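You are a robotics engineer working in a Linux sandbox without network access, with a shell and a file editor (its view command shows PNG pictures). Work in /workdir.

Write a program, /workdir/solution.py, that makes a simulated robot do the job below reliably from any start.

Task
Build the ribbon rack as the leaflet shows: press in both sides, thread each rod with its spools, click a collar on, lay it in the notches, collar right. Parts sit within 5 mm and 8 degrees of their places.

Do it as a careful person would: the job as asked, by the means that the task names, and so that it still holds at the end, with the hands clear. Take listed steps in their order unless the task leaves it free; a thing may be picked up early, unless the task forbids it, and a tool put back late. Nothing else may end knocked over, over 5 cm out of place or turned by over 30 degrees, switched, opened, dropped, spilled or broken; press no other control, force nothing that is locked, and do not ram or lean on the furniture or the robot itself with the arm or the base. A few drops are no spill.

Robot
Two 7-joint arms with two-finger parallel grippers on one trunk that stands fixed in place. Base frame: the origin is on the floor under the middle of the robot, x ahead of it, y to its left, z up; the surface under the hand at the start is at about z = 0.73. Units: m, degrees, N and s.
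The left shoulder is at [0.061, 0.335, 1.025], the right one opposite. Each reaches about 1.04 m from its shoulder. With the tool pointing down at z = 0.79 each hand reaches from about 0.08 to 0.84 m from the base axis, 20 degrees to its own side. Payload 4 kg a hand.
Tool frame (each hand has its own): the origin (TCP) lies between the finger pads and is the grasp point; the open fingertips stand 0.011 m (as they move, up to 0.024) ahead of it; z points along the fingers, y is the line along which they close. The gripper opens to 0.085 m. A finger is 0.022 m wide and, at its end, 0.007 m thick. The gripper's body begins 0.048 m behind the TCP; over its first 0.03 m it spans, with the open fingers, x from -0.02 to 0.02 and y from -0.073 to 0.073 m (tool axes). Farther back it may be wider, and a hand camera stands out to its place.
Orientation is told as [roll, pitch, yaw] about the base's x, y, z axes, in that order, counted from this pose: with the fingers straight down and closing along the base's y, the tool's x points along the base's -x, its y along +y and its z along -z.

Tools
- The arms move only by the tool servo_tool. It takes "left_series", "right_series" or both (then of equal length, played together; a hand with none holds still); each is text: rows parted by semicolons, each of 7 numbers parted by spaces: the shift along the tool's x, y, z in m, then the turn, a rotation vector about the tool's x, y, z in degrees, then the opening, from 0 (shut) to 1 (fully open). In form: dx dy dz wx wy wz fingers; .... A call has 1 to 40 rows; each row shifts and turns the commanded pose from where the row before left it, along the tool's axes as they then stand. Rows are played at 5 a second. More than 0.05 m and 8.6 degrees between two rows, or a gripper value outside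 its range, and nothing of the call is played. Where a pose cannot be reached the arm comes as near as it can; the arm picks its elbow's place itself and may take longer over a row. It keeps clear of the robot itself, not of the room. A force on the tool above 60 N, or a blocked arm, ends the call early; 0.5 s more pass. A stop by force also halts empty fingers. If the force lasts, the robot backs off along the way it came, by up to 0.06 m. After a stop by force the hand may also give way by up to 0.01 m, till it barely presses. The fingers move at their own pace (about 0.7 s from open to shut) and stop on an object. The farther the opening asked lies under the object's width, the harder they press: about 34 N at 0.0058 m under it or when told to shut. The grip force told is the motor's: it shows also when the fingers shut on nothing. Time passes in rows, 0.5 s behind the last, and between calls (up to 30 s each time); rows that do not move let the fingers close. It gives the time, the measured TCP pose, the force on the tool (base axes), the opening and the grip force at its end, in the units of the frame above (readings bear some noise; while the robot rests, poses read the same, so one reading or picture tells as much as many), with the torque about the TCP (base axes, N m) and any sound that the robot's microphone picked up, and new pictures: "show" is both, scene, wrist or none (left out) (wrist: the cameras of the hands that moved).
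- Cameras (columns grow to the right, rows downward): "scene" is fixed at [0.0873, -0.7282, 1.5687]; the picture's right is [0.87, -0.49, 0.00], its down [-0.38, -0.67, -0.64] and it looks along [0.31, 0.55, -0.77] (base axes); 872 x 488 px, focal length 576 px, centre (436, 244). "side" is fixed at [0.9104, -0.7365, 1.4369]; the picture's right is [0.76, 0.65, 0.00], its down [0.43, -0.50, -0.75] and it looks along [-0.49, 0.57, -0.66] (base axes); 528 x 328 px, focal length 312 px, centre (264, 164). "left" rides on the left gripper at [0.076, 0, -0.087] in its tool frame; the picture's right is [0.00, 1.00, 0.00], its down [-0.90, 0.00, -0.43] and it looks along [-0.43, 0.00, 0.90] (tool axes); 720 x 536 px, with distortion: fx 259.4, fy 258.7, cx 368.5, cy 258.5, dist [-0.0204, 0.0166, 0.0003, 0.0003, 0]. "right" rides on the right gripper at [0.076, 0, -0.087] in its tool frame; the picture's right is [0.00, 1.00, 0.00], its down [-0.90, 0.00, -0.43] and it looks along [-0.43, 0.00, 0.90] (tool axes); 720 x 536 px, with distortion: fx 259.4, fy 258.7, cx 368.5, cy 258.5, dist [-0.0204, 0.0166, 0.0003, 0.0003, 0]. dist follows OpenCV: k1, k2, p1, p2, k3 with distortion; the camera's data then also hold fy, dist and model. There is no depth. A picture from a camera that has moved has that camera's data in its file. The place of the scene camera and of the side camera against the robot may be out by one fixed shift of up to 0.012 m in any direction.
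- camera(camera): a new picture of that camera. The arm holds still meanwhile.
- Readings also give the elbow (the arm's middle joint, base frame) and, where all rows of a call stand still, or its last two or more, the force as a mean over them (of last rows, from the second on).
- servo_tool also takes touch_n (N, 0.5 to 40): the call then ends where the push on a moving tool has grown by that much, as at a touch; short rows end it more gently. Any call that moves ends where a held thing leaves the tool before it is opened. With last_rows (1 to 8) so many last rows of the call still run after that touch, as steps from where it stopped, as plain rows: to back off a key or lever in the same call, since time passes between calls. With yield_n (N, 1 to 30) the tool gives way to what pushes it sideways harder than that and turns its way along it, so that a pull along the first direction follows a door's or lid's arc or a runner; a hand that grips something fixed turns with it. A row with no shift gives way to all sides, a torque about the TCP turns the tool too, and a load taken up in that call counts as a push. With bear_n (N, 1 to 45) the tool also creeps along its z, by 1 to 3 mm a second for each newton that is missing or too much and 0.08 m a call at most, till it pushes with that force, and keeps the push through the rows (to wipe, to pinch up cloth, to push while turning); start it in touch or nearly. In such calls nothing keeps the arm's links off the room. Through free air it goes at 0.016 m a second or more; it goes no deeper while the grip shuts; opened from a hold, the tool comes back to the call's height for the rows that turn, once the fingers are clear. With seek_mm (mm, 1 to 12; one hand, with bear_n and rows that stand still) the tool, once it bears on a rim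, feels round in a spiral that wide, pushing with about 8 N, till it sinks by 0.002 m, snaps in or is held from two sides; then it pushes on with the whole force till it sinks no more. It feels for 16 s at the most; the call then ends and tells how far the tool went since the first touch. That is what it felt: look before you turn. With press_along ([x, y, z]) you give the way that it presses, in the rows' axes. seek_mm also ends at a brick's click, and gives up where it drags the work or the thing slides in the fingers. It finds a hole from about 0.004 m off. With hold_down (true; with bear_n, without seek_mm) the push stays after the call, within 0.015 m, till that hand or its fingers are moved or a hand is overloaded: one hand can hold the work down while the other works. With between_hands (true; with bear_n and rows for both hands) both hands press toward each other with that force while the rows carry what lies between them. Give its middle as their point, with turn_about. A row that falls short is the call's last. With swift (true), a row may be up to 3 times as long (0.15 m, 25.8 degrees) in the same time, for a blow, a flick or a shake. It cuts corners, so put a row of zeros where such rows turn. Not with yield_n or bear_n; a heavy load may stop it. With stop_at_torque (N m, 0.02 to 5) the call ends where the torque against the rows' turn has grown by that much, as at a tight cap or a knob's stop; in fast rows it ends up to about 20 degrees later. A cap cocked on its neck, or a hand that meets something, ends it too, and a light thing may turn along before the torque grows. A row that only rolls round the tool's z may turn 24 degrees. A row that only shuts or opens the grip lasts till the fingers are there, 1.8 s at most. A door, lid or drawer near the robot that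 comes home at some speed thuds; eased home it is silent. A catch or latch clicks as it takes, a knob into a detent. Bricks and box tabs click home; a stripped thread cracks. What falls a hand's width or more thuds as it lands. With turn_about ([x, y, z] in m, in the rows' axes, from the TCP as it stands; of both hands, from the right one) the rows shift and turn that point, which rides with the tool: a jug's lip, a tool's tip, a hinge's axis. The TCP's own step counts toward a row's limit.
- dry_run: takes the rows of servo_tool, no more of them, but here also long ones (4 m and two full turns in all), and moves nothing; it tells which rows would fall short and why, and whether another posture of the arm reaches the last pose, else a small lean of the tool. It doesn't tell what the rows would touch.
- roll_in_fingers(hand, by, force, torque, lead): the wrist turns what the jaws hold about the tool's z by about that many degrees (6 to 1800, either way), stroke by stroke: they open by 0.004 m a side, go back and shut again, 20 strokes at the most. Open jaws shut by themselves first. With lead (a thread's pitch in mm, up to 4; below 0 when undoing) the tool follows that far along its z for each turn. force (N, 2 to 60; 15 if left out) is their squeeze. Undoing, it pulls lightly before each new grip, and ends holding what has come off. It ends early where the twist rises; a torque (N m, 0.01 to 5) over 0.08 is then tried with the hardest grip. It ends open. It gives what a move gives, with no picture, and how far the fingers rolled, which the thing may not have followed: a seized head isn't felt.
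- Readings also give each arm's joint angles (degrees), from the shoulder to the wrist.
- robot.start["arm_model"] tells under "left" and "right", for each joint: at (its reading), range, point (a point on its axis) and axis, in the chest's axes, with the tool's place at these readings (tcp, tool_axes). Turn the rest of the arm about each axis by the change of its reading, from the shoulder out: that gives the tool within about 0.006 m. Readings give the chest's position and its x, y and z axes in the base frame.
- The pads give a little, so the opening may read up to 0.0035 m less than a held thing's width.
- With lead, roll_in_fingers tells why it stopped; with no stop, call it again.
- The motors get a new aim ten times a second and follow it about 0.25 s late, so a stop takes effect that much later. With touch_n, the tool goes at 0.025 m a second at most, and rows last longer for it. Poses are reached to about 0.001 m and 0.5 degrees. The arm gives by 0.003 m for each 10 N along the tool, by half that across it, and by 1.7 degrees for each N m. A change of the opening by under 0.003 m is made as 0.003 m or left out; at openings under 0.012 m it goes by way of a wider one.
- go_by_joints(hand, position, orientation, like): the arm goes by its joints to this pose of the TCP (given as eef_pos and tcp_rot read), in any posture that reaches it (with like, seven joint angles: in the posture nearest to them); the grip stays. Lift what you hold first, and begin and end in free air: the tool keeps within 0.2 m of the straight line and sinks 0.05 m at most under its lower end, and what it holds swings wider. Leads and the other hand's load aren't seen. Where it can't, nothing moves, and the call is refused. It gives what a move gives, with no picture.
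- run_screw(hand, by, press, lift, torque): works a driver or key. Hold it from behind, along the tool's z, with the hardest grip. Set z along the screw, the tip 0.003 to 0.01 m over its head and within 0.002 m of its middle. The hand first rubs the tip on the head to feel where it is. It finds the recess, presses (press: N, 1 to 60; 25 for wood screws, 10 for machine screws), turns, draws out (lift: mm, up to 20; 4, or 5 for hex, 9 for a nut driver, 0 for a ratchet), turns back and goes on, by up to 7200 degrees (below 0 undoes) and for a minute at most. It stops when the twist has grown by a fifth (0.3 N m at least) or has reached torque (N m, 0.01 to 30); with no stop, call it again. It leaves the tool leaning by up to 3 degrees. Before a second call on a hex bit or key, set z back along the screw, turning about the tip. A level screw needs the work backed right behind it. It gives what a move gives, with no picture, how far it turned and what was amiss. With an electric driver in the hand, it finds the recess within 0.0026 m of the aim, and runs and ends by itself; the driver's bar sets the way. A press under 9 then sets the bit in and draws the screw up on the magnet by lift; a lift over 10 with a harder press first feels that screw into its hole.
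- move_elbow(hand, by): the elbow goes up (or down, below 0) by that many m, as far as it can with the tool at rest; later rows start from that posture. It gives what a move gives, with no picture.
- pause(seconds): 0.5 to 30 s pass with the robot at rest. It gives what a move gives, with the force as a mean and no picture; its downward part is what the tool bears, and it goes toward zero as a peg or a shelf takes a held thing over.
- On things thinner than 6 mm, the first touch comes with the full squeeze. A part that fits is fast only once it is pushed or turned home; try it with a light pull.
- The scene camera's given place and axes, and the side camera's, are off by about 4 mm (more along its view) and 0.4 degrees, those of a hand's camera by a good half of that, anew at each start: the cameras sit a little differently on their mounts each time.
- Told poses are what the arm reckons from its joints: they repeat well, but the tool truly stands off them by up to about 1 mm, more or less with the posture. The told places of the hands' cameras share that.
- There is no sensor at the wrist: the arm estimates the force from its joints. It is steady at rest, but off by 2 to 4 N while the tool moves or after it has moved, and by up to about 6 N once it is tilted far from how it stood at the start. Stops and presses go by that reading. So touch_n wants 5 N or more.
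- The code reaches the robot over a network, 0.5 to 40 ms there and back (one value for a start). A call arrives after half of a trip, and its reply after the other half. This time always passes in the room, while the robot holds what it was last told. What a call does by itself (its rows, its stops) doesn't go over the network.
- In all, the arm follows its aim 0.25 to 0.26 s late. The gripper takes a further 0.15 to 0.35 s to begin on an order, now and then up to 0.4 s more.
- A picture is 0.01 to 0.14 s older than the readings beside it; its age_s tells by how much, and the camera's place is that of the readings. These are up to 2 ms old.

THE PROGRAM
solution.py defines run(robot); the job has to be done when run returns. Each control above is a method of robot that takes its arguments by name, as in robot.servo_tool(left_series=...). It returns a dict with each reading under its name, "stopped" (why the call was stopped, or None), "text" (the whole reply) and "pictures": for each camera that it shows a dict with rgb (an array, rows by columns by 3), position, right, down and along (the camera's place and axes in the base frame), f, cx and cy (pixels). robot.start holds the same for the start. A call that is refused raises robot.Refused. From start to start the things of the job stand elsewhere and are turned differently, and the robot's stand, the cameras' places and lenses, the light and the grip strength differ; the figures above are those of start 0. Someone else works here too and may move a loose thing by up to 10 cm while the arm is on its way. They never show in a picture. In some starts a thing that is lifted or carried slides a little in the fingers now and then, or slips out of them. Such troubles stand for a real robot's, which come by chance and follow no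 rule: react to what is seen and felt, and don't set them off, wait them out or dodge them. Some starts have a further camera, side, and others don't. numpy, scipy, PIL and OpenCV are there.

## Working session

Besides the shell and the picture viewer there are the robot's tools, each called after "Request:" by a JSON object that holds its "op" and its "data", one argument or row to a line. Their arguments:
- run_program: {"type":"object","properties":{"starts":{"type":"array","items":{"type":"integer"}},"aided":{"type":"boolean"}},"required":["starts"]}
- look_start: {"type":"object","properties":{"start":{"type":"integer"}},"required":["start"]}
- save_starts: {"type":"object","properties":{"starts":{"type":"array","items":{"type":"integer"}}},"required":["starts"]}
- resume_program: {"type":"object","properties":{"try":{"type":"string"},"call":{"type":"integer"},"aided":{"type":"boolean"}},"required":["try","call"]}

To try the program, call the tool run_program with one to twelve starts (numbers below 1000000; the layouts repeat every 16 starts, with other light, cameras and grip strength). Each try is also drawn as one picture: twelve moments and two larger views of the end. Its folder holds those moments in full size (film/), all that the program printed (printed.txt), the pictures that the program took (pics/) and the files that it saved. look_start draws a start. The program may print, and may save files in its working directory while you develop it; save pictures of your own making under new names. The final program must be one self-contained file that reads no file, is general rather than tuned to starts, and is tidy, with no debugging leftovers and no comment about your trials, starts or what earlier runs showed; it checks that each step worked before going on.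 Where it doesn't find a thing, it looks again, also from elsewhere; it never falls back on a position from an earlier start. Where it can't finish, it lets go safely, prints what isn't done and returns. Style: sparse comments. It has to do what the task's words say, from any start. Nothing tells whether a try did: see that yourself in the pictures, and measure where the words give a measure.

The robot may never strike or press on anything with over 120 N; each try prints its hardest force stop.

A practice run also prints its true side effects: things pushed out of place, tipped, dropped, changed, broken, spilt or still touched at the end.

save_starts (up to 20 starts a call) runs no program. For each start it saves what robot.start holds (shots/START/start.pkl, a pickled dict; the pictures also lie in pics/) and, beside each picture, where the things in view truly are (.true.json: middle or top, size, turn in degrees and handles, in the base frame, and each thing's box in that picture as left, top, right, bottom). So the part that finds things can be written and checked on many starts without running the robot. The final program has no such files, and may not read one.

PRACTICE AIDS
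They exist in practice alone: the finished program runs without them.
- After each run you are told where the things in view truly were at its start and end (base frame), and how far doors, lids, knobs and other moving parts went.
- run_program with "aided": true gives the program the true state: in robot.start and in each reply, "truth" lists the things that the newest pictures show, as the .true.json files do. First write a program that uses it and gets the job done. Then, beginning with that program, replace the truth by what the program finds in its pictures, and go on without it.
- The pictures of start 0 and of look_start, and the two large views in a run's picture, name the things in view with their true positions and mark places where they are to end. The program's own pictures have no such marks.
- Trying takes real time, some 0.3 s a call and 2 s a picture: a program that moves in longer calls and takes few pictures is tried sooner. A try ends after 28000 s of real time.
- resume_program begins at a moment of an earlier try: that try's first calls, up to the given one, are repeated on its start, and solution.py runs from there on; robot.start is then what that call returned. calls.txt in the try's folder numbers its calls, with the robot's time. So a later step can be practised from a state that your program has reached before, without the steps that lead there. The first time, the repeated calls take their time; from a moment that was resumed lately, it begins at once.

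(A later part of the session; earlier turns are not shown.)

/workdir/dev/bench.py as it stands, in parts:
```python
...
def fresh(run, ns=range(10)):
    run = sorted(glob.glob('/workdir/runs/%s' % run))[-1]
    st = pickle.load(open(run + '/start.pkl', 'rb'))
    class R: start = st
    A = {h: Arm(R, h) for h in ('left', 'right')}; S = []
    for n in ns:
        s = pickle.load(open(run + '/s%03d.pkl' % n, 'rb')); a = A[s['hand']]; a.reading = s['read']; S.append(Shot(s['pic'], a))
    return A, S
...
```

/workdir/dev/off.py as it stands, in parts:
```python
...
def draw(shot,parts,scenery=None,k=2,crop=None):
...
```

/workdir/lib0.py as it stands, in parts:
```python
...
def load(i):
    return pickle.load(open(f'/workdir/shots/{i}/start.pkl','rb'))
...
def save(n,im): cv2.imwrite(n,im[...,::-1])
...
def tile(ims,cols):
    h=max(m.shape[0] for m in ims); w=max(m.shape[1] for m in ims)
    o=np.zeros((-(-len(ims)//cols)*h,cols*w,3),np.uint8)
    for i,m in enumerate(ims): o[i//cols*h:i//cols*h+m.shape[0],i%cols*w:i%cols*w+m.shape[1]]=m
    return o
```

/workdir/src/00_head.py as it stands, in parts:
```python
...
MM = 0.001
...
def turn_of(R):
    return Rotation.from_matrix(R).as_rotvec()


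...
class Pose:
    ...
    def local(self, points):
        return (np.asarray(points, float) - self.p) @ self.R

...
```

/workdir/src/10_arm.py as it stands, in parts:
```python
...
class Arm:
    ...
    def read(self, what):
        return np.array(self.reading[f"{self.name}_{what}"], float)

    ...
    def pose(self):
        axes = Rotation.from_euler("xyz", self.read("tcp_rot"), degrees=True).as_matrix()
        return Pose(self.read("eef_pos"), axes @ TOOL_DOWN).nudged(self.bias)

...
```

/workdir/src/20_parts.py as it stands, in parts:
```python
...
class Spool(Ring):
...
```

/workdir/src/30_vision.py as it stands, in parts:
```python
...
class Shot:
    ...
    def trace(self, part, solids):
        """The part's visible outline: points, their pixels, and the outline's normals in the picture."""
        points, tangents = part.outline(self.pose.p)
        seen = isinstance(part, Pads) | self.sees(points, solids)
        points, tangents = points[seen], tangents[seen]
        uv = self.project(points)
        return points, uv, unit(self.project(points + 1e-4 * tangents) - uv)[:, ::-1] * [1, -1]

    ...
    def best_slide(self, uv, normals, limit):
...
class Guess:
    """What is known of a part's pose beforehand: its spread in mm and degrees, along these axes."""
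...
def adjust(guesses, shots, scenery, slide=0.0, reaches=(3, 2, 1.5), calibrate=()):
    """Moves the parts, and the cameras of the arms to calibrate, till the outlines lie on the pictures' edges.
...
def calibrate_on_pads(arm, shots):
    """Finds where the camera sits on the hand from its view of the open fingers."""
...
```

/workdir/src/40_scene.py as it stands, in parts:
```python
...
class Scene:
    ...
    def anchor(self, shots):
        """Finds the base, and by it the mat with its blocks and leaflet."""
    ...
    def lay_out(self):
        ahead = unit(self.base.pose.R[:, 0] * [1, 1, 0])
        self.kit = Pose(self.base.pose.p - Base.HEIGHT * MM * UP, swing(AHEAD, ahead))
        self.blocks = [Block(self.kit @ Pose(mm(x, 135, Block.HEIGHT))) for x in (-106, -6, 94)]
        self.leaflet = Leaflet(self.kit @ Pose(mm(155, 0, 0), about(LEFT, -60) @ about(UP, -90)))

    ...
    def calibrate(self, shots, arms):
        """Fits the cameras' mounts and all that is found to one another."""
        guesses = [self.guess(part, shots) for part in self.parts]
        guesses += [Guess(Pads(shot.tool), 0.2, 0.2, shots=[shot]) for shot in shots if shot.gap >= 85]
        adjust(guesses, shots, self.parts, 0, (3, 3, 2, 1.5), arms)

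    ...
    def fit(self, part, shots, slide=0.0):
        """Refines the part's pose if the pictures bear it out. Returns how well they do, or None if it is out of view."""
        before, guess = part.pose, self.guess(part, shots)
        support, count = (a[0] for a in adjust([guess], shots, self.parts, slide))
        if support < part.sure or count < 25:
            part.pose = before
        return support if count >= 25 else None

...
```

View /workdir/v/x.png

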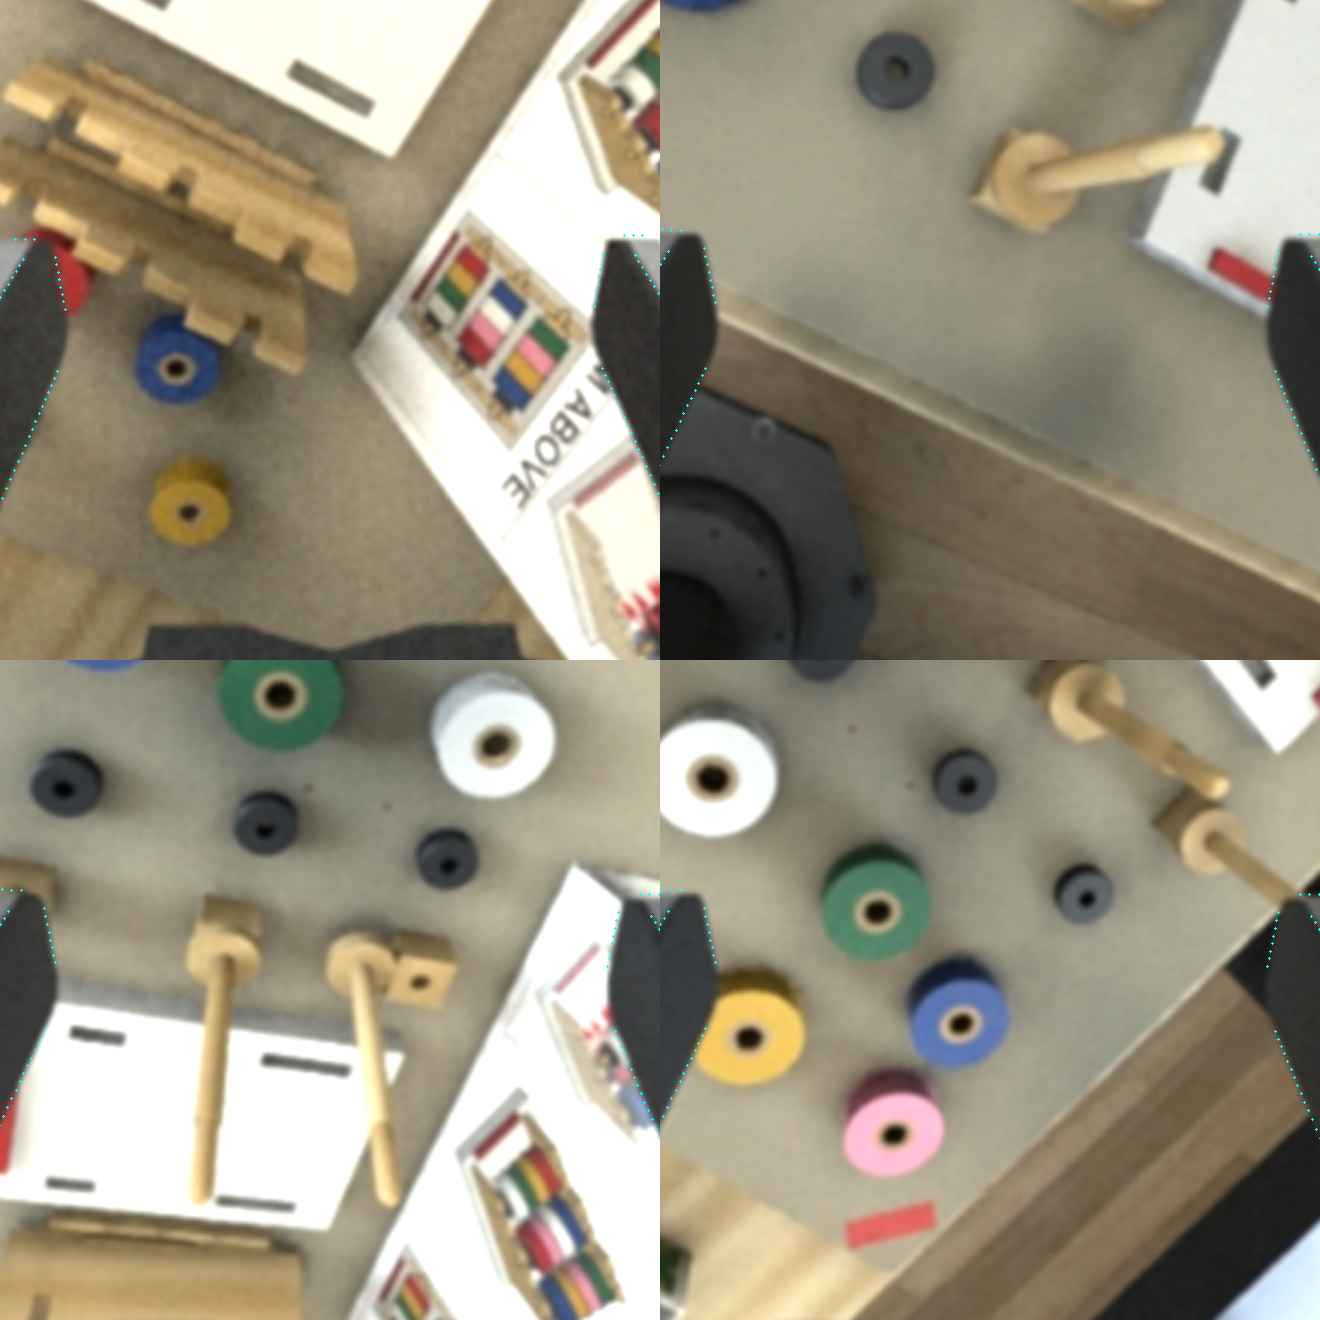

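```bash
cd /workdir && export OMP_NUM_THREADS=1 OPENBLAS_NUM_THREADS=1 && cat > /tmp/c2.py <<'E'
exec(open('/workdir/dev/bench.py').read())
def ms(a): return '%s %s %s'%(a.name,(a.mount.p*1e3).round(1),np.degrees(turn_of(a.mount.R)).round(2))
name=sys.argv[1]
A,S=fresh(name); arms=list(A.values())
W = Scene(); calibrate_on_pads(A['right'], S[:1]); W.anchor(S[:1])
for a in arms: calibrate_on_pads(a, [s for s in S if s.arm is a]); print(ms(a))
W.fit(W.base, S[:6], 5 * MM); W.calibrate(S[:6], [A['right']]); W.lay_out()
for i,s in enumerate(S):
    P,uv,n=s.trace(W.base,[])
    print(i,s.arm.name,len(P),s.best_slide(uv,n,12),uv.mean(0).round(), (W.kit.local(s.pose.p)*1e3).round(), np.degrees(turn_of(s.told.R.T@s.pose.R)).round(2))
run=sorted(glob.glob('/workdir/runs/%s'%name))[-1]
for i in range(10):
    s=pickle.load(open(run+'/s%03d.pkl'%i,'rb')); h=s['hand']; print(i,{k:v for k,v in s['pic'].items() if k in('age_s','f','fy','cx','cy','dist')},s['read'][h+'_joint angles'],s['read'][h+'_contact_force'])
ims=[draw(s,[W.base],k=3,crop=(W.base.pose.p,330)) for s in (S[6],S[7],S[8],S[9])]
save('v/x.png',tile(ims,2))
E
python3 /tmp/c2.py 016_start43; head -40 runs/016_start43/log.txt | cut -c1-200; head -30 runs/016_start43/calls.txt | cut -c1-150
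```

```text
left [2.9 0.  3.6] [0. 0. 0.]
right [-0.1  0.7 -2. ] [0. 0. 0.]
0 right 172 [0. 0.] [361. 197.] [-25.  19. 423.] [0.03 0.11 0.34]
1 right 66 [0. 0.] [351.  79.] [-22. -92. 332.] [0.03 0.11 0.34]
2 right 15 [0. 0.] [192.  21.] [  71. -261.  332.] [0.03 0.11 0.34]
3 right 137 [0. 0.] [437.  90.] [-151. -233.  331.] [0.03 0.11 0.34]
4 right 172 [0. 1.] [258. 163.] [-193.   58.  302.] [0.03 0.11 0.34]
5 right 90 [0. 0.] [334. 108.] [ 29. -22. 322.] [0.03 0.11 0.34]
6 left 148 [-2.  0.] [487. 248.] [-172.  215.  308.] [0. 0. 0.]
7 left 133 [-5. -1.] [325. 376.] [-39. 388. 316.] [0. 0. 0.]
8 left 172 [-3. -2.] [344. 235.] [  9. 338. 305.] [0. 0. 0.]
9 left 161 [1. 6.] [452. 146.] [125. 168. 347.] [0. 0. 0.]
0 {'f': 259.4, 'cx': 368.5, 'cy': 258.5, 'fy': 258.7, 'dist': array([-0.02,  0.02,  0.  ,  0.  ,  0.  ]), 'age_s': 0.028} [-6.7, 44.3, -58.1, 54.5, 29.2, 91.9, 82.2] [-0.7, -0.5, 0.2]
1 {'f': 259.4, 'cx': 368.5, 'cy': 258.5, 'fy': 258.7, 'dist': array([-0.02,  0.02,  0.  ,  0.  ,  0.  ]), 'age_s': 0.025} [-26.9, 36.8, -60.7, 87.0, 45.5, 54.4, 94.2] [-0.4, 0.9, 1.4]
2 {'f': 259.4, 'cx': 368.5, 'cy': 258.5, 'fy': 258.7, 'dist': array([-0.02,  0.02,  0.  ,  0.  ,  0.  ]), 'age_s': 0.033} [-26.3, 46.5, -39.4, 56.6, 24.9, 93.2, 53.3] [0.2, 1.1, 0.4]
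3 {'f': 259.4, 'cx': 368.5, 'cy': 258.5, 'fy': 258.7, 'dist': array([-0.02,  0.02,  0.  ,  0.  ,  0.  ]), 'age_s': 0.049} [-74.2, 35.9, -76.0, 109.1, 16.9, 47.0, 104.6] [0.9, 1.1, 0.7]
4 {'f': 259.4, 'cx': 368.5, 'cy': 258.5, 'fy': 258.7, 'dist': array([-0.02,  0.02,  0.  ,  0.  ,  0.  ]), 'age_s': 0.045} [-5.8, 43.4, -82.4, 99.9, 68.8, 67.1, 102.3] [-0.4, 0.5, 0.9]
5 {'f': 259.4, 'cx': 368.5, 'cy': 258.5, 'fy': 258.7, 'dist': array([-0.02,  0.02,  0.  ,  0.  ,  0.  ]), 'age_s': 0.046} [9.5, 50.4, -26.8, 44.7, -1.7, 85.8, -130.7] [-1.2, 0.9, -0.8]
6 {'f': 259.4, 'cx': 368.5, 'cy': 258.5, 'fy': 258.7, 'dist': array([-0.02,  0.02,  0.  ,  0.  ,  0.  ]), 'age_s': 0.021} [106.7, 23.2, 61.5, 129.0, 36.3, 18.7, -115.9] [-0.8, 2.1, -1.7]
7 {'f': 259.4, 'cx': 368.5, 'cy': 258.5, 'fy': 258.7, 'dist': array([-0.02,  0.02,  0.  ,  0.  ,  0.  ]), 'age_s': 0.049} [38.6, 31.3, 41.4, 84.9, -22.5, 67.4, -99.3] [-0.9, 0.5, 0.4]
8 {'f': 259.4, 'cx': 368.5, 'cy': 258.5, 'fy': 258.7, 'dist': array([-0.02,  0.02,  0.  ,  0.  ,  0.  ]), 'age_s': 0.027} [18.4, 43.5, 30.8, 61.9, -48.0, 91.4, -107.5] [1.4, 1.7, 0.7]
9 {'f': 259.4, 'cx': 368.5, 'cy': 258.5, 'fy': 258.7, 'dist': array([-0.02,  0.02,  0.  ,  0.  ,  0.  ]), 'age_s': 0.024} [15.9, 47.0, 5.5, 46.7, -20.2, 87.3, 31.5] [0.4, 0.4, 0.9]
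   0.0 SURVEY
   8.8   shot 0 right bias [ 0.2 -0.8 -0.4] j [ -7.  44. -58.  54. -29.  92. -82.]
  11.6   shot 1 right bias [ 0.2 -0.6 -0.3] j [-27.  37. -61.  87. -46.  54. -94.]
  15.1   shot 2 right bias [-0.  -0.2 -0.4] j [-26.  46. -39.  57. -25.  93. -53.]
  18.1   shot 3 right bias [-0.1 -0.6 -0.4] j [ -74.   36.  -76.  109.  -17.   47. -105.]
  24.2   shot 4 right bias [ 0.5 -0.  -0.1] j [  -6.   43.  -82.  100.  -69.   67. -102.]
  33.6   shot 5 right bias [ 0.  -0.2 -0.5] j [ 10.  50. -27.  45.   2.  86. 131.]
  42.5   shot 6 left bias [-1.   0.8 -0.2] j [-107.   23.   62.  129.   36.   19. -116.]
  45.9   shot 7 left bias [-0.8  0.5  0.2] j [-39.  31.  41.  85. -22.  67. -99.]
  48.2   shot 8 left bias [-0.6  0.4 -0.2] j [ -18.   44.   31.   62.  -48.   91. -108.]
  53.7   shot 9 left bias [-1.  1.  0.] j [-16.  47.   6.  47. -20.  87.  32.]
  53.7   search missing rod rod red spool | rods (array([-108. ,  137.4,    6.9]), array([-108.3,  137.2,  151.9]))
  53.7 LOOK_AGAIN
  88.4   shot 10 left bias [-0.4  0.6  0. ] j [-16.  17. -18. 101.  18.  45. 137.]
  97.8   shot 11 left bias [-0.6  0.6 -0.1] j [ -38.   37.   49.   79.  -30.   75. -108.]
  99.9   shot 12 left bias [-0.7  0.7 -0.1] j [ -21.   45.   37.   61.  -52.   94. -106.]
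 105.4   shot 13 left bias [-1.1  1.3 -0.2] j [-18.  48.  13.  46. -26.  89.  33.]
 112.4   shot 14 right bias [-0.2 -0.6 -0.5] j [-32.  47. -55.  63. -35.  92. -30.]
 115.8   shot 15 right bias [ 0.3 -0.9 -0.5] j [-75.  50. -92. 109. -38.  55. -83.]
 115.8   dry: right hand would fall short: row 6, 7, 8, 9, 10, 11, 12, 13, 14, 15, 16, 17 (row 6: joint 2, 7 at its end (1 is at the shoulder); short by 0.006 m and 7.0 degrees; another posture of the
 115.8   dry: right hand would fall short: row 6, 7, 8, 9, 10, 11, 12, 13, 14, 15, 16, 17 (row 6: joint 2, 7 at its end (1 is at the shoulder); short by 0.007 m and 5.0 degrees; another posture of the
 115.8   dry: right hand would fall short: row 6, 7, 8, 9, 10, 11, 12, 13, 14, 15, 16, 17 (row 6: joint 6, 7 at its end (1 is at the shoulder); short by 0.039 m and 18.0 degrees; another posture of th
 117.8   SWING right [ -77.   45. -100.   98.  -31.   69.  -85.] [  42.   15.    0.   92.  -11.   49. -148.]
 125.5   shot 16 right bias [ 0.2 -0.7 -0.2] j [  43.   18.    2.  101.  -13.   37. -145.]
 135.1   shot 17 right bias [ 0.3 -0.4 -0.5] j [ 34.  52.  48.  46.  57.  99. 108.]
 135.1   review 67/1036 49/757 50/639 57/672 55/429 56/427 60/416 67/613 52/501 57/485 61/528 93/214 61/611 60/391 79/227 66/316 78/298 67/184 lost
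 135.1   search rod (array([ -7.6, 137.8,  80.2]), array([-0.,  0.,  1.])) rod None red spool None
 135.1 TROUBLE look_again not found: rod, red spool
 135.1 LOOK_AGAIN
 155.1   shot 18 right bias [-0.2 -0.3 -0. ] j [30. 51. 57. 60. 25. 93. 58.]
 158.3   shot 19 right bias [ 0.2 -0.4 -0.3] j [ 61.  34.  83. 104.  39.  62. 104.]
 168.5   shot 20 right bias [ 0.4 -0.3  0.1] j [  38.   16.   -3.  106.  -14.   31. -146.]
 178.1   shot 21 right bias [-0.3 -0.3 -0.2] j [ 32.  52.  46.  44.  57. 100. 108.]
 188.9   shot 22 left bias [-0.7  0.6  0.2] j [-20.  13. -13. 107.  17.  39. 152.]
 198.7   shot 23 left bias [-0.9  0.4  0. ] j [ -43.   33.   54.   85.  -31.   71. -106.]
 200.9   shot 24 left bias [-0.7  0.4  0.1] j [ -16.   49.   39.   57.  -57.  100. -116.]
 207.0   shot 25 left bias [-0.6  1.4  0. ] j [-16.  50.  16.  41. -33.  94.  51.]
 207.0   review 65/1033 50/744 50/657 57/765 56/717 61/424 63/412 60/380 68/600 51/490 53/518 62/546 93/196 63/609 64/363 73/242 67/308 61/374 79/200 lost
 207.0   search rod None red spool None
 207.0 TROUBLE look_again not found: rod, red spool
1 0.2 s dry_run
2 5.9 s servo_tool
3 5.9 s dry_run
4 8.8 s servo_tool
5 8.8 s camera
6 9.5 s dry_run
7 11.6 s servo_tool
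8 11.6 s camera
9 11.8 s dry_run
10 15.1 s servo_tool
11 15.1 s camera
12 15.2 s dry_run
13 18.1 s servo_tool
14 18.2 s camera
15 18.3 s dry_run
16 24.2 s servo_tool
17 24.2 s camera
18 24.4 s dry_run
19 32.9 s servo_tool
20 33.6 s servo_tool
21 33.6 s camera
22 33.7 s dry_run
23 38.0 s servo_tool
24 38.1 s dry_run
25 42.5 s servo_tool
26 42.5 s camera
27 42.6 s dry_run
28 45.9 s servo_tool
29 45.9 s camera
30 46.1 s dry_run
```

View /workdir/v/x.png

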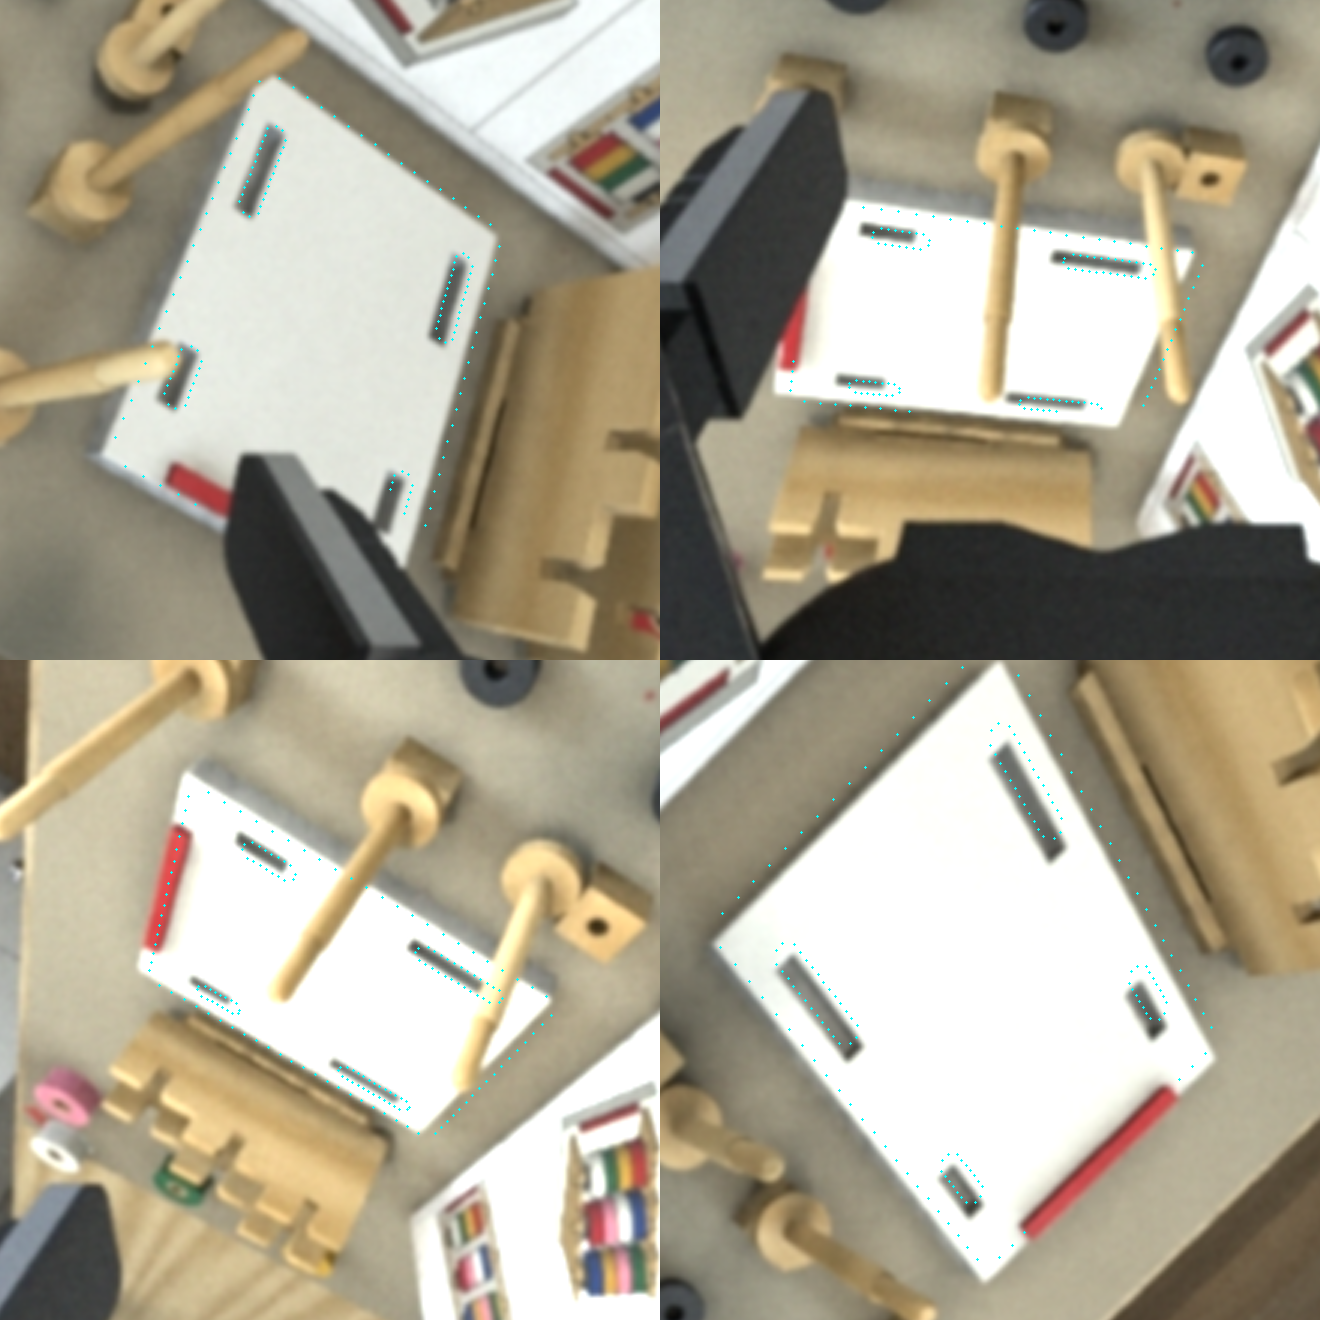

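```bash
cd /workdir && ls runs/016_start43 | grep -v "^s[0-9]" ; ls runs/016_start43/film; cat runs/016_start43/printed.txt | cut -c1-600; ls shots | head -40; python3 - <<'E'
import json,glob
for n in (11,27,43):
    for f in glob.glob('/workdir/shots/%d/pics/*scene.true.json'%n)+glob.glob('/workdir/shots/%d/*scene.true.json'%n):
        T=json.load(open(f)); T=T if isinstance(T,list) else T.get('things',T)
        print(f)
        for t in T: print('  ',{k:v for k,v in t.items() if k!='box'})
E
```

```text
calls.txt
film
film.png
log.txt
pics
printed.txt
solution.py
start.pkl
00_0s.png
01_24s.png
02_54s.png
03_112s.png
04_167s.png
05_224s.png
06_282s.png
07_358s.png
08_450s.png
09_567s.png
10_724s.png
11_855s.png
Given up, since not found: side, rod, rod, rod, collar, collar, red spool. Still to do: press in the left side, press in the right side, thread the back rod, click its collar on, lay the back rod in its notches, thread the middle rod, click its collar on, lay the middle rod in its notches, thread the front rod, click its collar on, lay the front rod in its notches.
FAIL ['135:not found: rod, red spool', '207:not found: rod, red spool', '268:not found: rod, red spool', '335:not found: side, side, rod, rod, red spool', '407:not found: side, side, rod, red spool', '457:not found: side, side, rod, red spool', '501:not found: side, rod, rod, rod, collar, collar, red spool', '574:not found: side, rod, rod, collar, red spool', '642:not found: side, rod, rod, rod, red spool', '699:not found: rod, rod, red spool', '766:not found: side, side, rod, rod, rod, collar, blue spool, red spool, white spool', '822:not found: side, rod, rod, rod, collar, collar, red spool'
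0
1
10
11
12
13
14
15
16
17
18
19
2
20
21
22
23
24
25
26
27
28
29
3
30
31
4
5
6
7
8
9
/workdir/shots/11/pics/000_scene.true.json
   {'name': 'spool rod', 'centre': [0.469, 0.035, 0.815], 'size': [0.034, 0.034, 0.145], 'yaw': -90.0, 'tilt': 0, 'foot_top_z': [0.743, 0.888]}
   {'name': 'red ribbon spool', 'centre': [0.541, -0.338, 0.75], 'size': [0.05, 0.05, 0.022], 'yaw': 157.0, 'tilt': 0, 'foot_top_z': [0.739, 0.761]}
   {'name': 'gold ribbon spool', 'centre': [0.564, 0.255, 0.75], 'size': [0.05, 0.05, 0.022], 'yaw': -90.0, 'tilt': 0, 'foot_top_z': [0.739, 0.761]}
   {'name': 'green ribbon spool', 'centre': [0.553, -0.447, 0.75], 'size': [0.05, 0.05, 0.022], 'yaw': -33.0, 'tilt': 0, 'foot_top_z': [0.739, 0.761]}
   {'name': 'white ribbon spool', 'centre': [0.659, 0.17, 0.75], 'size': [0.05, 0.05, 0.022], 'yaw': -90.0, 'tilt': 0, 'foot_top_z': [0.739, 0.761]}
   {'name': 'spool rod', 'centre': [0.569, 0.035, 0.815], 'size': [0.034, 0.034, 0.145], 'yaw': -90.0, 'tilt': 0, 'foot_top_z': [0.743, 0.888]}
   {'name': 'blue ribbon spool', 'centre': [0.489, 0.188, 0.75], 'size': [0.05, 0.05, 0.022], 'yaw': -99.0, 'tilt': 0, 'foot_top_z': [0.739, 0.761]}
   {'name': 'white ribbon spool', 'centre': [0.435, -0.516, 0.75], 'size': [0.05, 0.05, 0.022], 'yaw': 11.0, 'tilt': 0, 'foot_top_z': [0.739, 0.761]}
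   {'name': 'pink ribbon spool', 'centre': [0.469, 0.255, 0.75], 'size': [0.05, 0.05, 0.022], 'yaw': -90.0, 'tilt': 0, 'foot_top_z': [0.739, 0.761]}
   {'name': 'red ribbon spool', 'centre': [0.71, 0.344, 0.749], 'size': [0.05, 0.05, 0.022], 'yaw': -159.0, 'tilt': 21, 'foot_top_z': [0.727, 0.771]}
   {'name': 'spool rod', 'centre': [0.636, 0.04, 0.811], 'size': [0.034, 0.034, 0.145], 'yaw': -93.0, 'tilt': 0, 'foot_top_z': [0.739, 0.884]}
   {'name': 'green ribbon spool', 'centre': [0.564, 0.17, 0.75], 'size': [0.05, 0.05, 0.022], 'yaw': -90.0, 'tilt': 0, 'foot_top_z': [0.739, 0.761]}
   {'name': 'pink ribbon spool', 'centre': [0.435, -0.409, 0.75], 'size': [0.05, 0.05, 0.022], 'yaw': 16.0, 'tilt': 0, 'foot_top_z': [0.739, 0.761]}
   {'name': 'gold ribbon spool', 'centre': [0.688, -0.448, 0.75], 'size': [0.05, 0.05, 0.022], 'yaw': 122.0, 'tilt': 0, 'foot_top_z': [0.739, 0.761]}
   {'name': 'blue ribbon spool', 'centre': [0.633, -0.355, 0.75], 'size': [0.05, 0.05, 0.022], 'yaw': -135.0, 'tilt': 0, 'foot_top_z': [0.739, 0.761]}
   {'name': 'stepped rack side', 'centre': [0.579, -0.225, 0.787], 'size': [0.01, 0.184, 0.097], 'yaw': -90.0, 'tilt': 0, 'foot_top_z': [0.739, 0.836]}
/workdir/shots/27/pics/000_scene.true.json
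   {'name': 'spool rod', 'centre': [0.469, 0.035, 0.815], 'size': [0.034, 0.034, 0.145], 'yaw': -90.0, 'tilt': 0, 'foot_top_z': [0.743, 0.888]}
   {'name': 'red ribbon spool', 'centre': [0.541, -0.338, 0.75], 'size': [0.05, 0.05, 0.022], 'yaw': 157.0, 'tilt': 0, 'foot_top_z': [0.739, 0.761]}
   {'name': 'gold ribbon spool', 'centre': [0.564, 0.255, 0.75], 'size': [0.05, 0.05, 0.022], 'yaw': -90.0, 'tilt': 0, 'foot_top_z': [0.739, 0.761]}
   {'name': 'green ribbon spool', 'centre': [0.553, -0.447, 0.75], 'size': [0.05, 0.05, 0.022], 'yaw': -33.0, 'tilt': 0, 'foot_top_z': [0.739, 0.761]}
   {'name': 'white ribbon spool', 'centre': [0.659, 0.17, 0.75], 'size': [0.05, 0.05, 0.022], 'yaw': -90.0, 'tilt': 0, 'foot_top_z': [0.739, 0.761]}
   {'name': 'spool rod', 'centre': [0.569, 0.035, 0.815], 'size': [0.034, 0.034, 0.145], 'yaw': -90.0, 'tilt': 0, 'foot_top_z': [0.743, 0.888]}
   {'name': 'blue ribbon spool', 'centre': [0.489, 0.188, 0.75], 'size': [0.05, 0.05, 0.022], 'yaw': -99.0, 'tilt': 0, 'foot_top_z': [0.739, 0.761]}
   {'name': 'white ribbon spool', 'centre': [0.435, -0.516, 0.75], 'size': [0.05, 0.05, 0.022], 'yaw': 11.0, 'tilt': 0, 'foot_top_z': [0.739, 0.761]}
   {'name': 'pink ribbon spool', 'centre': [0.469, 0.255, 0.75], 'size': [0.05, 0.05, 0.022], 'yaw': -90.0, 'tilt': 0, 'foot_top_z': [0.739, 0.761]}
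   {'name': 'red ribbon spool', 'centre': [0.71, 0.344, 0.749], 'size': [0.05, 0.05, 0.022], 'yaw': -159.0, 'tilt': 21, 'foot_top_z': [0.727, 0.771]}
   {'name': 'spool rod', 'centre': [0.636, 0.04, 0.811], 'size': [0.034, 0.034, 0.145], 'yaw': -93.0, 'tilt': 0, 'foot_top_z': [0.739, 0.884]}
   {'name': 'green ribbon spool', 'centre': [0.564, 0.17, 0.75], 'size': [0.05, 0.05, 0.022], 'yaw': -90.0, 'tilt': 0, 'foot_top_z': [0.739, 0.761]}
   {'name': 'pink ribbon spool', 'centre': [0.435, -0.409, 0.75], 'size': [0.05, 0.05, 0.022], 'yaw': 16.0, 'tilt': 0, 'foot_top_z': [0.739, 0.761]}
   {'name': 'gold ribbon spool', 'centre': [0.688, -0.448, 0.75], 'size': [0.05, 0.05, 0.022], 'yaw': 121.0, 'tilt': 0, 'foot_top_z': [0.739, 0.761]}
   {'name': 'blue ribbon spool', 'centre': [0.633, -0.355, 0.75], 'size': [0.05, 0.05, 0.022], 'yaw': -135.0, 'tilt': 0, 'foot_top_z': [0.739, 0.761]}
   {'name': 'stepped rack side', 'centre': [0.579, -0.225, 0.787], 'size': [0.01, 0.184, 0.097], 'yaw': -90.0, 'tilt': 0, 'foot_top_z': [0.739, 0.836]}
```

```bash
cd /workdir && export OMP_NUM_THREADS=1 OPENBLAS_NUM_THREADS=1 && cat > /tmp/c3.py <<'E'
exec(open('/workdir/dev/bench.py').read())
import json
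def ms(a): return '%s %s %s'%(a.name,(a.mount.p*1e3).round(1),np.degrees(turn_of(a.mount.R)).round(2))
name=sys.argv[1]; n=int(name.split('start')[1])%16
T=json.load(open('/workdir/shots/%d/pics/000_scene.true.json'%n)); T=T if isinstance(T,list) else T['things']
A,S=fresh(name,range(int(sys.argv[2]))); arms=list(A.values())
for a in arms: calibrate_on_pads(a, [s for s in S if s.arm is a]); print(ms(a))
for i,s in enumerate(S):
    out=[]
    for t in T:
        if 'ribbon' in t['name'] and t['tilt']==0:
            p=Spool('x'); p.pose=Pose(t['centre'])
            P,uv,nn=s.trace(p,[])
            if len(P)<50: continue
            r=adjust([Guess(p,(5,5,0.01),0.01)],[s],[],9*MM)
            if r[0][0]>0.6: out.append((np.r_[t['centre'][:2]].round(2),((p.pose.p-t['centre'])*1e3)[:2]))
    print(i,s.arm.name[0],'median',np.median([o[1] for o in out],0).round(1) if out else None,*[o[1].round(0) for o in out])
E
python3 /tmp/c3.py 016_start43 18;  python3 /tmp/c3.py 016_start44 10
```

```text
left [2.9 0.  3.6] [0. 0. 0.]
right [-0.1  0.8 -2. ] [0. 0. 0.]
0 r median [-0.3 -1.8] [-3. -2.] [-3. -2.] [ 0. -2.] [-0. -0.] [-0. -0.]
1 r median [ 0.2 -1.5] [ 0. -2.] [ 0. -2.] [ 0. -1.] [-0. -1.]
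2 r median [-0.9  0.7] [-1.  0.] [-1.  1.] [-0.  1.] [-1.  0.] [-1.  1.] [-1.  1.]
3 r median [-1.4 -0.1] [-1. -1.] [-1. -0.] [-1. -1.] [-2.  1.] [-2. -0.]
4 r median [ 0.  -2.3] [-0. -3.] [-0. -2.] [ 0. -2.] [ 0. -3.] [ 0. -2.]
5 r median [ 1.3 -2.2] [ 1. -2.] [ 1. -1.] [ 2. -2.] [ 2. -4.] [ 1. -2.]
6 l median [2.4 3.7] [4. 4.] [-8. 14.] [4. 2.] [2. 3.] [3. 4.] [2. 2.] [-9. 13.]
7 l median [-3.1  0.8] [-2.  0.] [-4. -0.] [-3.  2.] [-2.  2.] [-4.  1.]
8 l median [-5.6  4.5] [-2. -1.] [-11.  11.] [-2.  1.] [-9.  8.]
9 l median [-1.5  2.3] [-1.  2.] [-2.  1.] [-1.  4.] [-1.  4.] [-2.  2.]
10 l median [-0.3  2.9] [1. 3.] [-1.  2.] [-0.  4.] [1. 4.] [-1.  3.]
11 l median [-3.2  0.9] [-2.  0.] [-4. -0.] [-3.  2.] [-2.  2.] [-4.  1.]
12 l median [-2.1  0.7] [-2. -1.] [-2.  1.] [-10.   8.]
13 l median [-1.5  2.3] [-1.  2.] [-2.  1.] [-2.  4.] [-1.  4.] [-2.  2.]
14 r median [-0.7  0.6] [-1.  0.] [-0.  1.] [0. 1.] [-1.  0.] [-1.  1.] [-1.  1.]
15 r median [-1.1 -0.3] [-1. -1.] [-1. -0.] [-0. -1.] [-1.  1.] [-2. -0.]
16 r median [-0.6 -2.8] [-1. -3.] [-1. -3.] [-0. -3.] [-0. -4.] [-1. -3.]
17 r median [ 1.3 -2.4] [ 1. -2.] [ 1. -1.] [ 2. -2.] [ 2. -3.] [ 1. -2.]
left [-0.2  0.1 -3.4] [0. 0. 0.]
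right [-1.   1.   0.5] [0. 0. 0.]
0 r median [-1.6 -1.3] [-2. -1.] [-2. -2.] [-1. -1.] [-1. -0.] [-2.  1.]
1 r median [-1.  -0.2] [-1. -0.] [-1. -0.] [-1. -0.] [-1.  0.]
2 r median [-1.1  1. ] [-1.  1.] [-1.  1.] [-1.  1.] [-1.  1.] [-1.  1.] [-1.  1.]
3 r median [-1.5  0. ] [-1. -0.] [-1.  1.] [-1. -0.] [-2.  1.] [-2.  0.]
4 r median [-0.8 -2.6] [-1. -3.] [-2. -3.] [ 0. -2.] [-2. -4.] [-1. -2.]
5 r median [-0.5 -2.4] [-1. -3.] [-1. -2.] [-0. -2.] [-0. -3.] [-1. -3.] [-0. -2.]
6 l median [ 1.2 -1.7] [ 1. -2.] [ 2. -1.] [ 1. -2.] [ 1. -2.] [ 1. -2.] [ 1. -2.]
7 l median [ 1.9 -0.3] [ 2. -0.] [2. 0.] [ 2. -0.] [ 2. -1.] [ 2. -0.] [ 2. -0.]
8 l median [1.3 0.4] [1. 0.] [1. 1.] [1. 0.] [5. 4.]
9 l median [0.4 1.2] [0. 1.] [0. 1.] [0. 1.] [1. 1.] [3. 5.]
```

View /workdir/runs/016_start43/film.png

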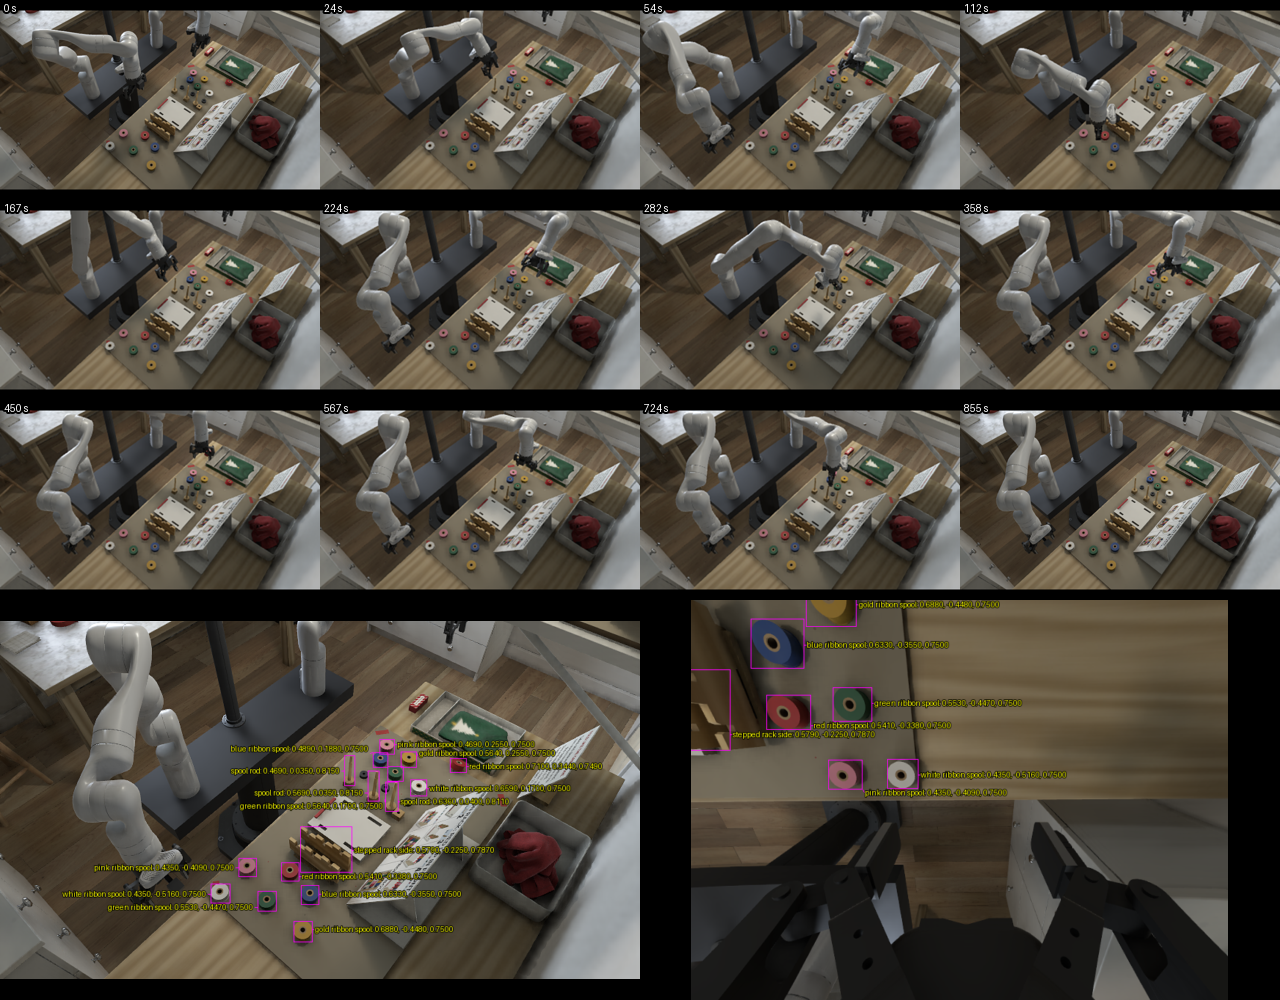

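```bash
cd /workdir && export OMP_NUM_THREADS=1 OPENBLAS_NUM_THREADS=1 && cat > /tmp/c4.py <<'E'
exec(open('/workdir/dev/bench.py').read())
name=sys.argv[1]
A,S=fresh(name,range(int(sys.argv[2]))); arms=list(A.values())
W=Scene()
for a in arms: calibrate_on_pads(a, [s for s in S if s.arm is a])
W.anchor(S[:1]); p0=W.base.pose
for i,s in enumerate(S):
    W.base.pose=p0
    r=adjust([Guess(W.base,(5,5,0.01),(0.01,0.01,3))],[s],[],12*MM,(4,3,2,1.5))
    print(i,s.arm.name[0],r,(W.base.pose.p*1e3).round(1),np.degrees(turn_of(W.base.pose.R)).round(1))
E
python3 /tmp/c4.py 016_start43 26;  python3 /tmp/c4.py 016_start44 10
```

```text
0 r (array([0.98]), array([172.])) [ 573.7 -101.2  755.7] [-0.   0.   0.3]
1 r (array([0.99]), array([66.])) [ 574.1 -101.8  755.7] [-0.   0.   0.3]
2 r (array([0.99]), array([15.])) [572.4 -98.6 755.7] [-0.  0. -0.]
3 r (array([0.92]), array([137.])) [ 572.  -100.6  755.7] [-0.   0.   0.2]
4 r (array([0.93]), array([172.])) [ 577.9 -101.5  755.7] [-0.   0.   0.1]
5 r (array([0.98]), array([90.])) [ 576.9 -100.3  755.7] [-0.   0.   0.2]
6 l (array([0.89]), array([146.])) [573.7 -97.8 755.7] [-0.   0.  -0.7]
7 l (array([0.88]), array([139.])) [566.5 -98.1 755.7] [-0.   0.  -0.7]
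8 l (array([0.89]), array([172.])) [568.8 -98.8 755.7] [-0.  0. -1.]
9 l (array([0.98]), array([161.])) [568.7 -96.6 755.7] [-0.   0.  -0.8]
10 l (array([0.73]), array([172.])) [570.3 -94.8 755.7] [-0.   0.  -1.3]
11 l (array([0.85]), array([103.])) [566.2 -97.5 755.7] [-0.  0. -1.]
12 l (array([0.89]), array([172.])) [568.5 -98.9 755.7] [-0.  0. -1.]
13 l (array([0.97]), array([161.])) [568.3 -96.5 755.7] [-0.   0.  -0.8]
14 r (array([0.99]), array([34.])) [572.5 -98.7 755.7] [-0.  0.  0.]
15 r (array([0.92]), array([141.])) [ 572.6 -100.9  755.7] [-0.   0.   0.2]
16 r (array([0.9]), array([172.])) [ 577.3 -101.9  755.7] [-0.   0.   0.1]
17 r (array([0.98]), array([90.])) [ 576.7 -100.4  755.7] [-0.   0.   0.2]
18 r (array([0.97]), array([55.])) [574.7 -99.1 755.7] [-0.   0.   0.3]
19 r (array([0.97]), array([141.])) [ 574.6 -100.9  755.7] [-0.   0.   0.3]
20 r (array([0.91]), array([172.])) [ 577.5 -101.8  755.7] [-0.   0.   0.1]
21 r (array([0.98]), array([91.])) [ 576.7 -100.4  755.7] [-0.   0.   0.2]
22 l (array([0.73]), array([172.])) [570.2 -94.8 755.7] [-0.   0.  -1.2]
23 l (array([0.81]), array([103.])) [566.1 -98.  755.7] [-0.  0. -1.]
24 l (array([0.88]), array([172.])) [568.4 -99.8 755.7] [-0.  0. -1.]
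25 l (array([0.98]), array([161.])) [568.3 -96.3 755.7] [-0.   0.  -0.9]
0 r (array([0.92]), array([172.])) [ 623.8 -150.3  755.7] [-0.   0.   0.1]
1 r (array([0.99]), array([78.])) [ 624.2 -150.5  755.7] [-0.  0. -0.]
2 r (array([0.99]), array([34.])) [ 623.6 -148.7  755.7] [-0.   0.  -0.2]
3 r (array([0.98]), array([83.])) [ 623.6 -150.1  755.7] [-0.   0.  -0.1]
4 r (array([0.91]), array([172.])) [ 625.2 -150.9  755.7] [-0.  0. -0.]
5 r (array([0.99]), array([146.])) [ 624.6 -150.3  755.7] [-0.   0.   0.1]
6 l (array([0.89]), array([172.])) [ 628.8 -152.9  755.7] [-0.  0. -0.]
7 l (array([0.99]), array([31.])) [ 627.7 -150.6  755.7] [-0.   0.  -0.1]
8 l (array([0.97]), array([172.])) [ 627.3 -149.6  755.7] [-0.   0.   0.1]
9 l (array([0.98]), array([161.])) [ 625.6 -148.3  755.7] [-0.   0.   0.1]
```

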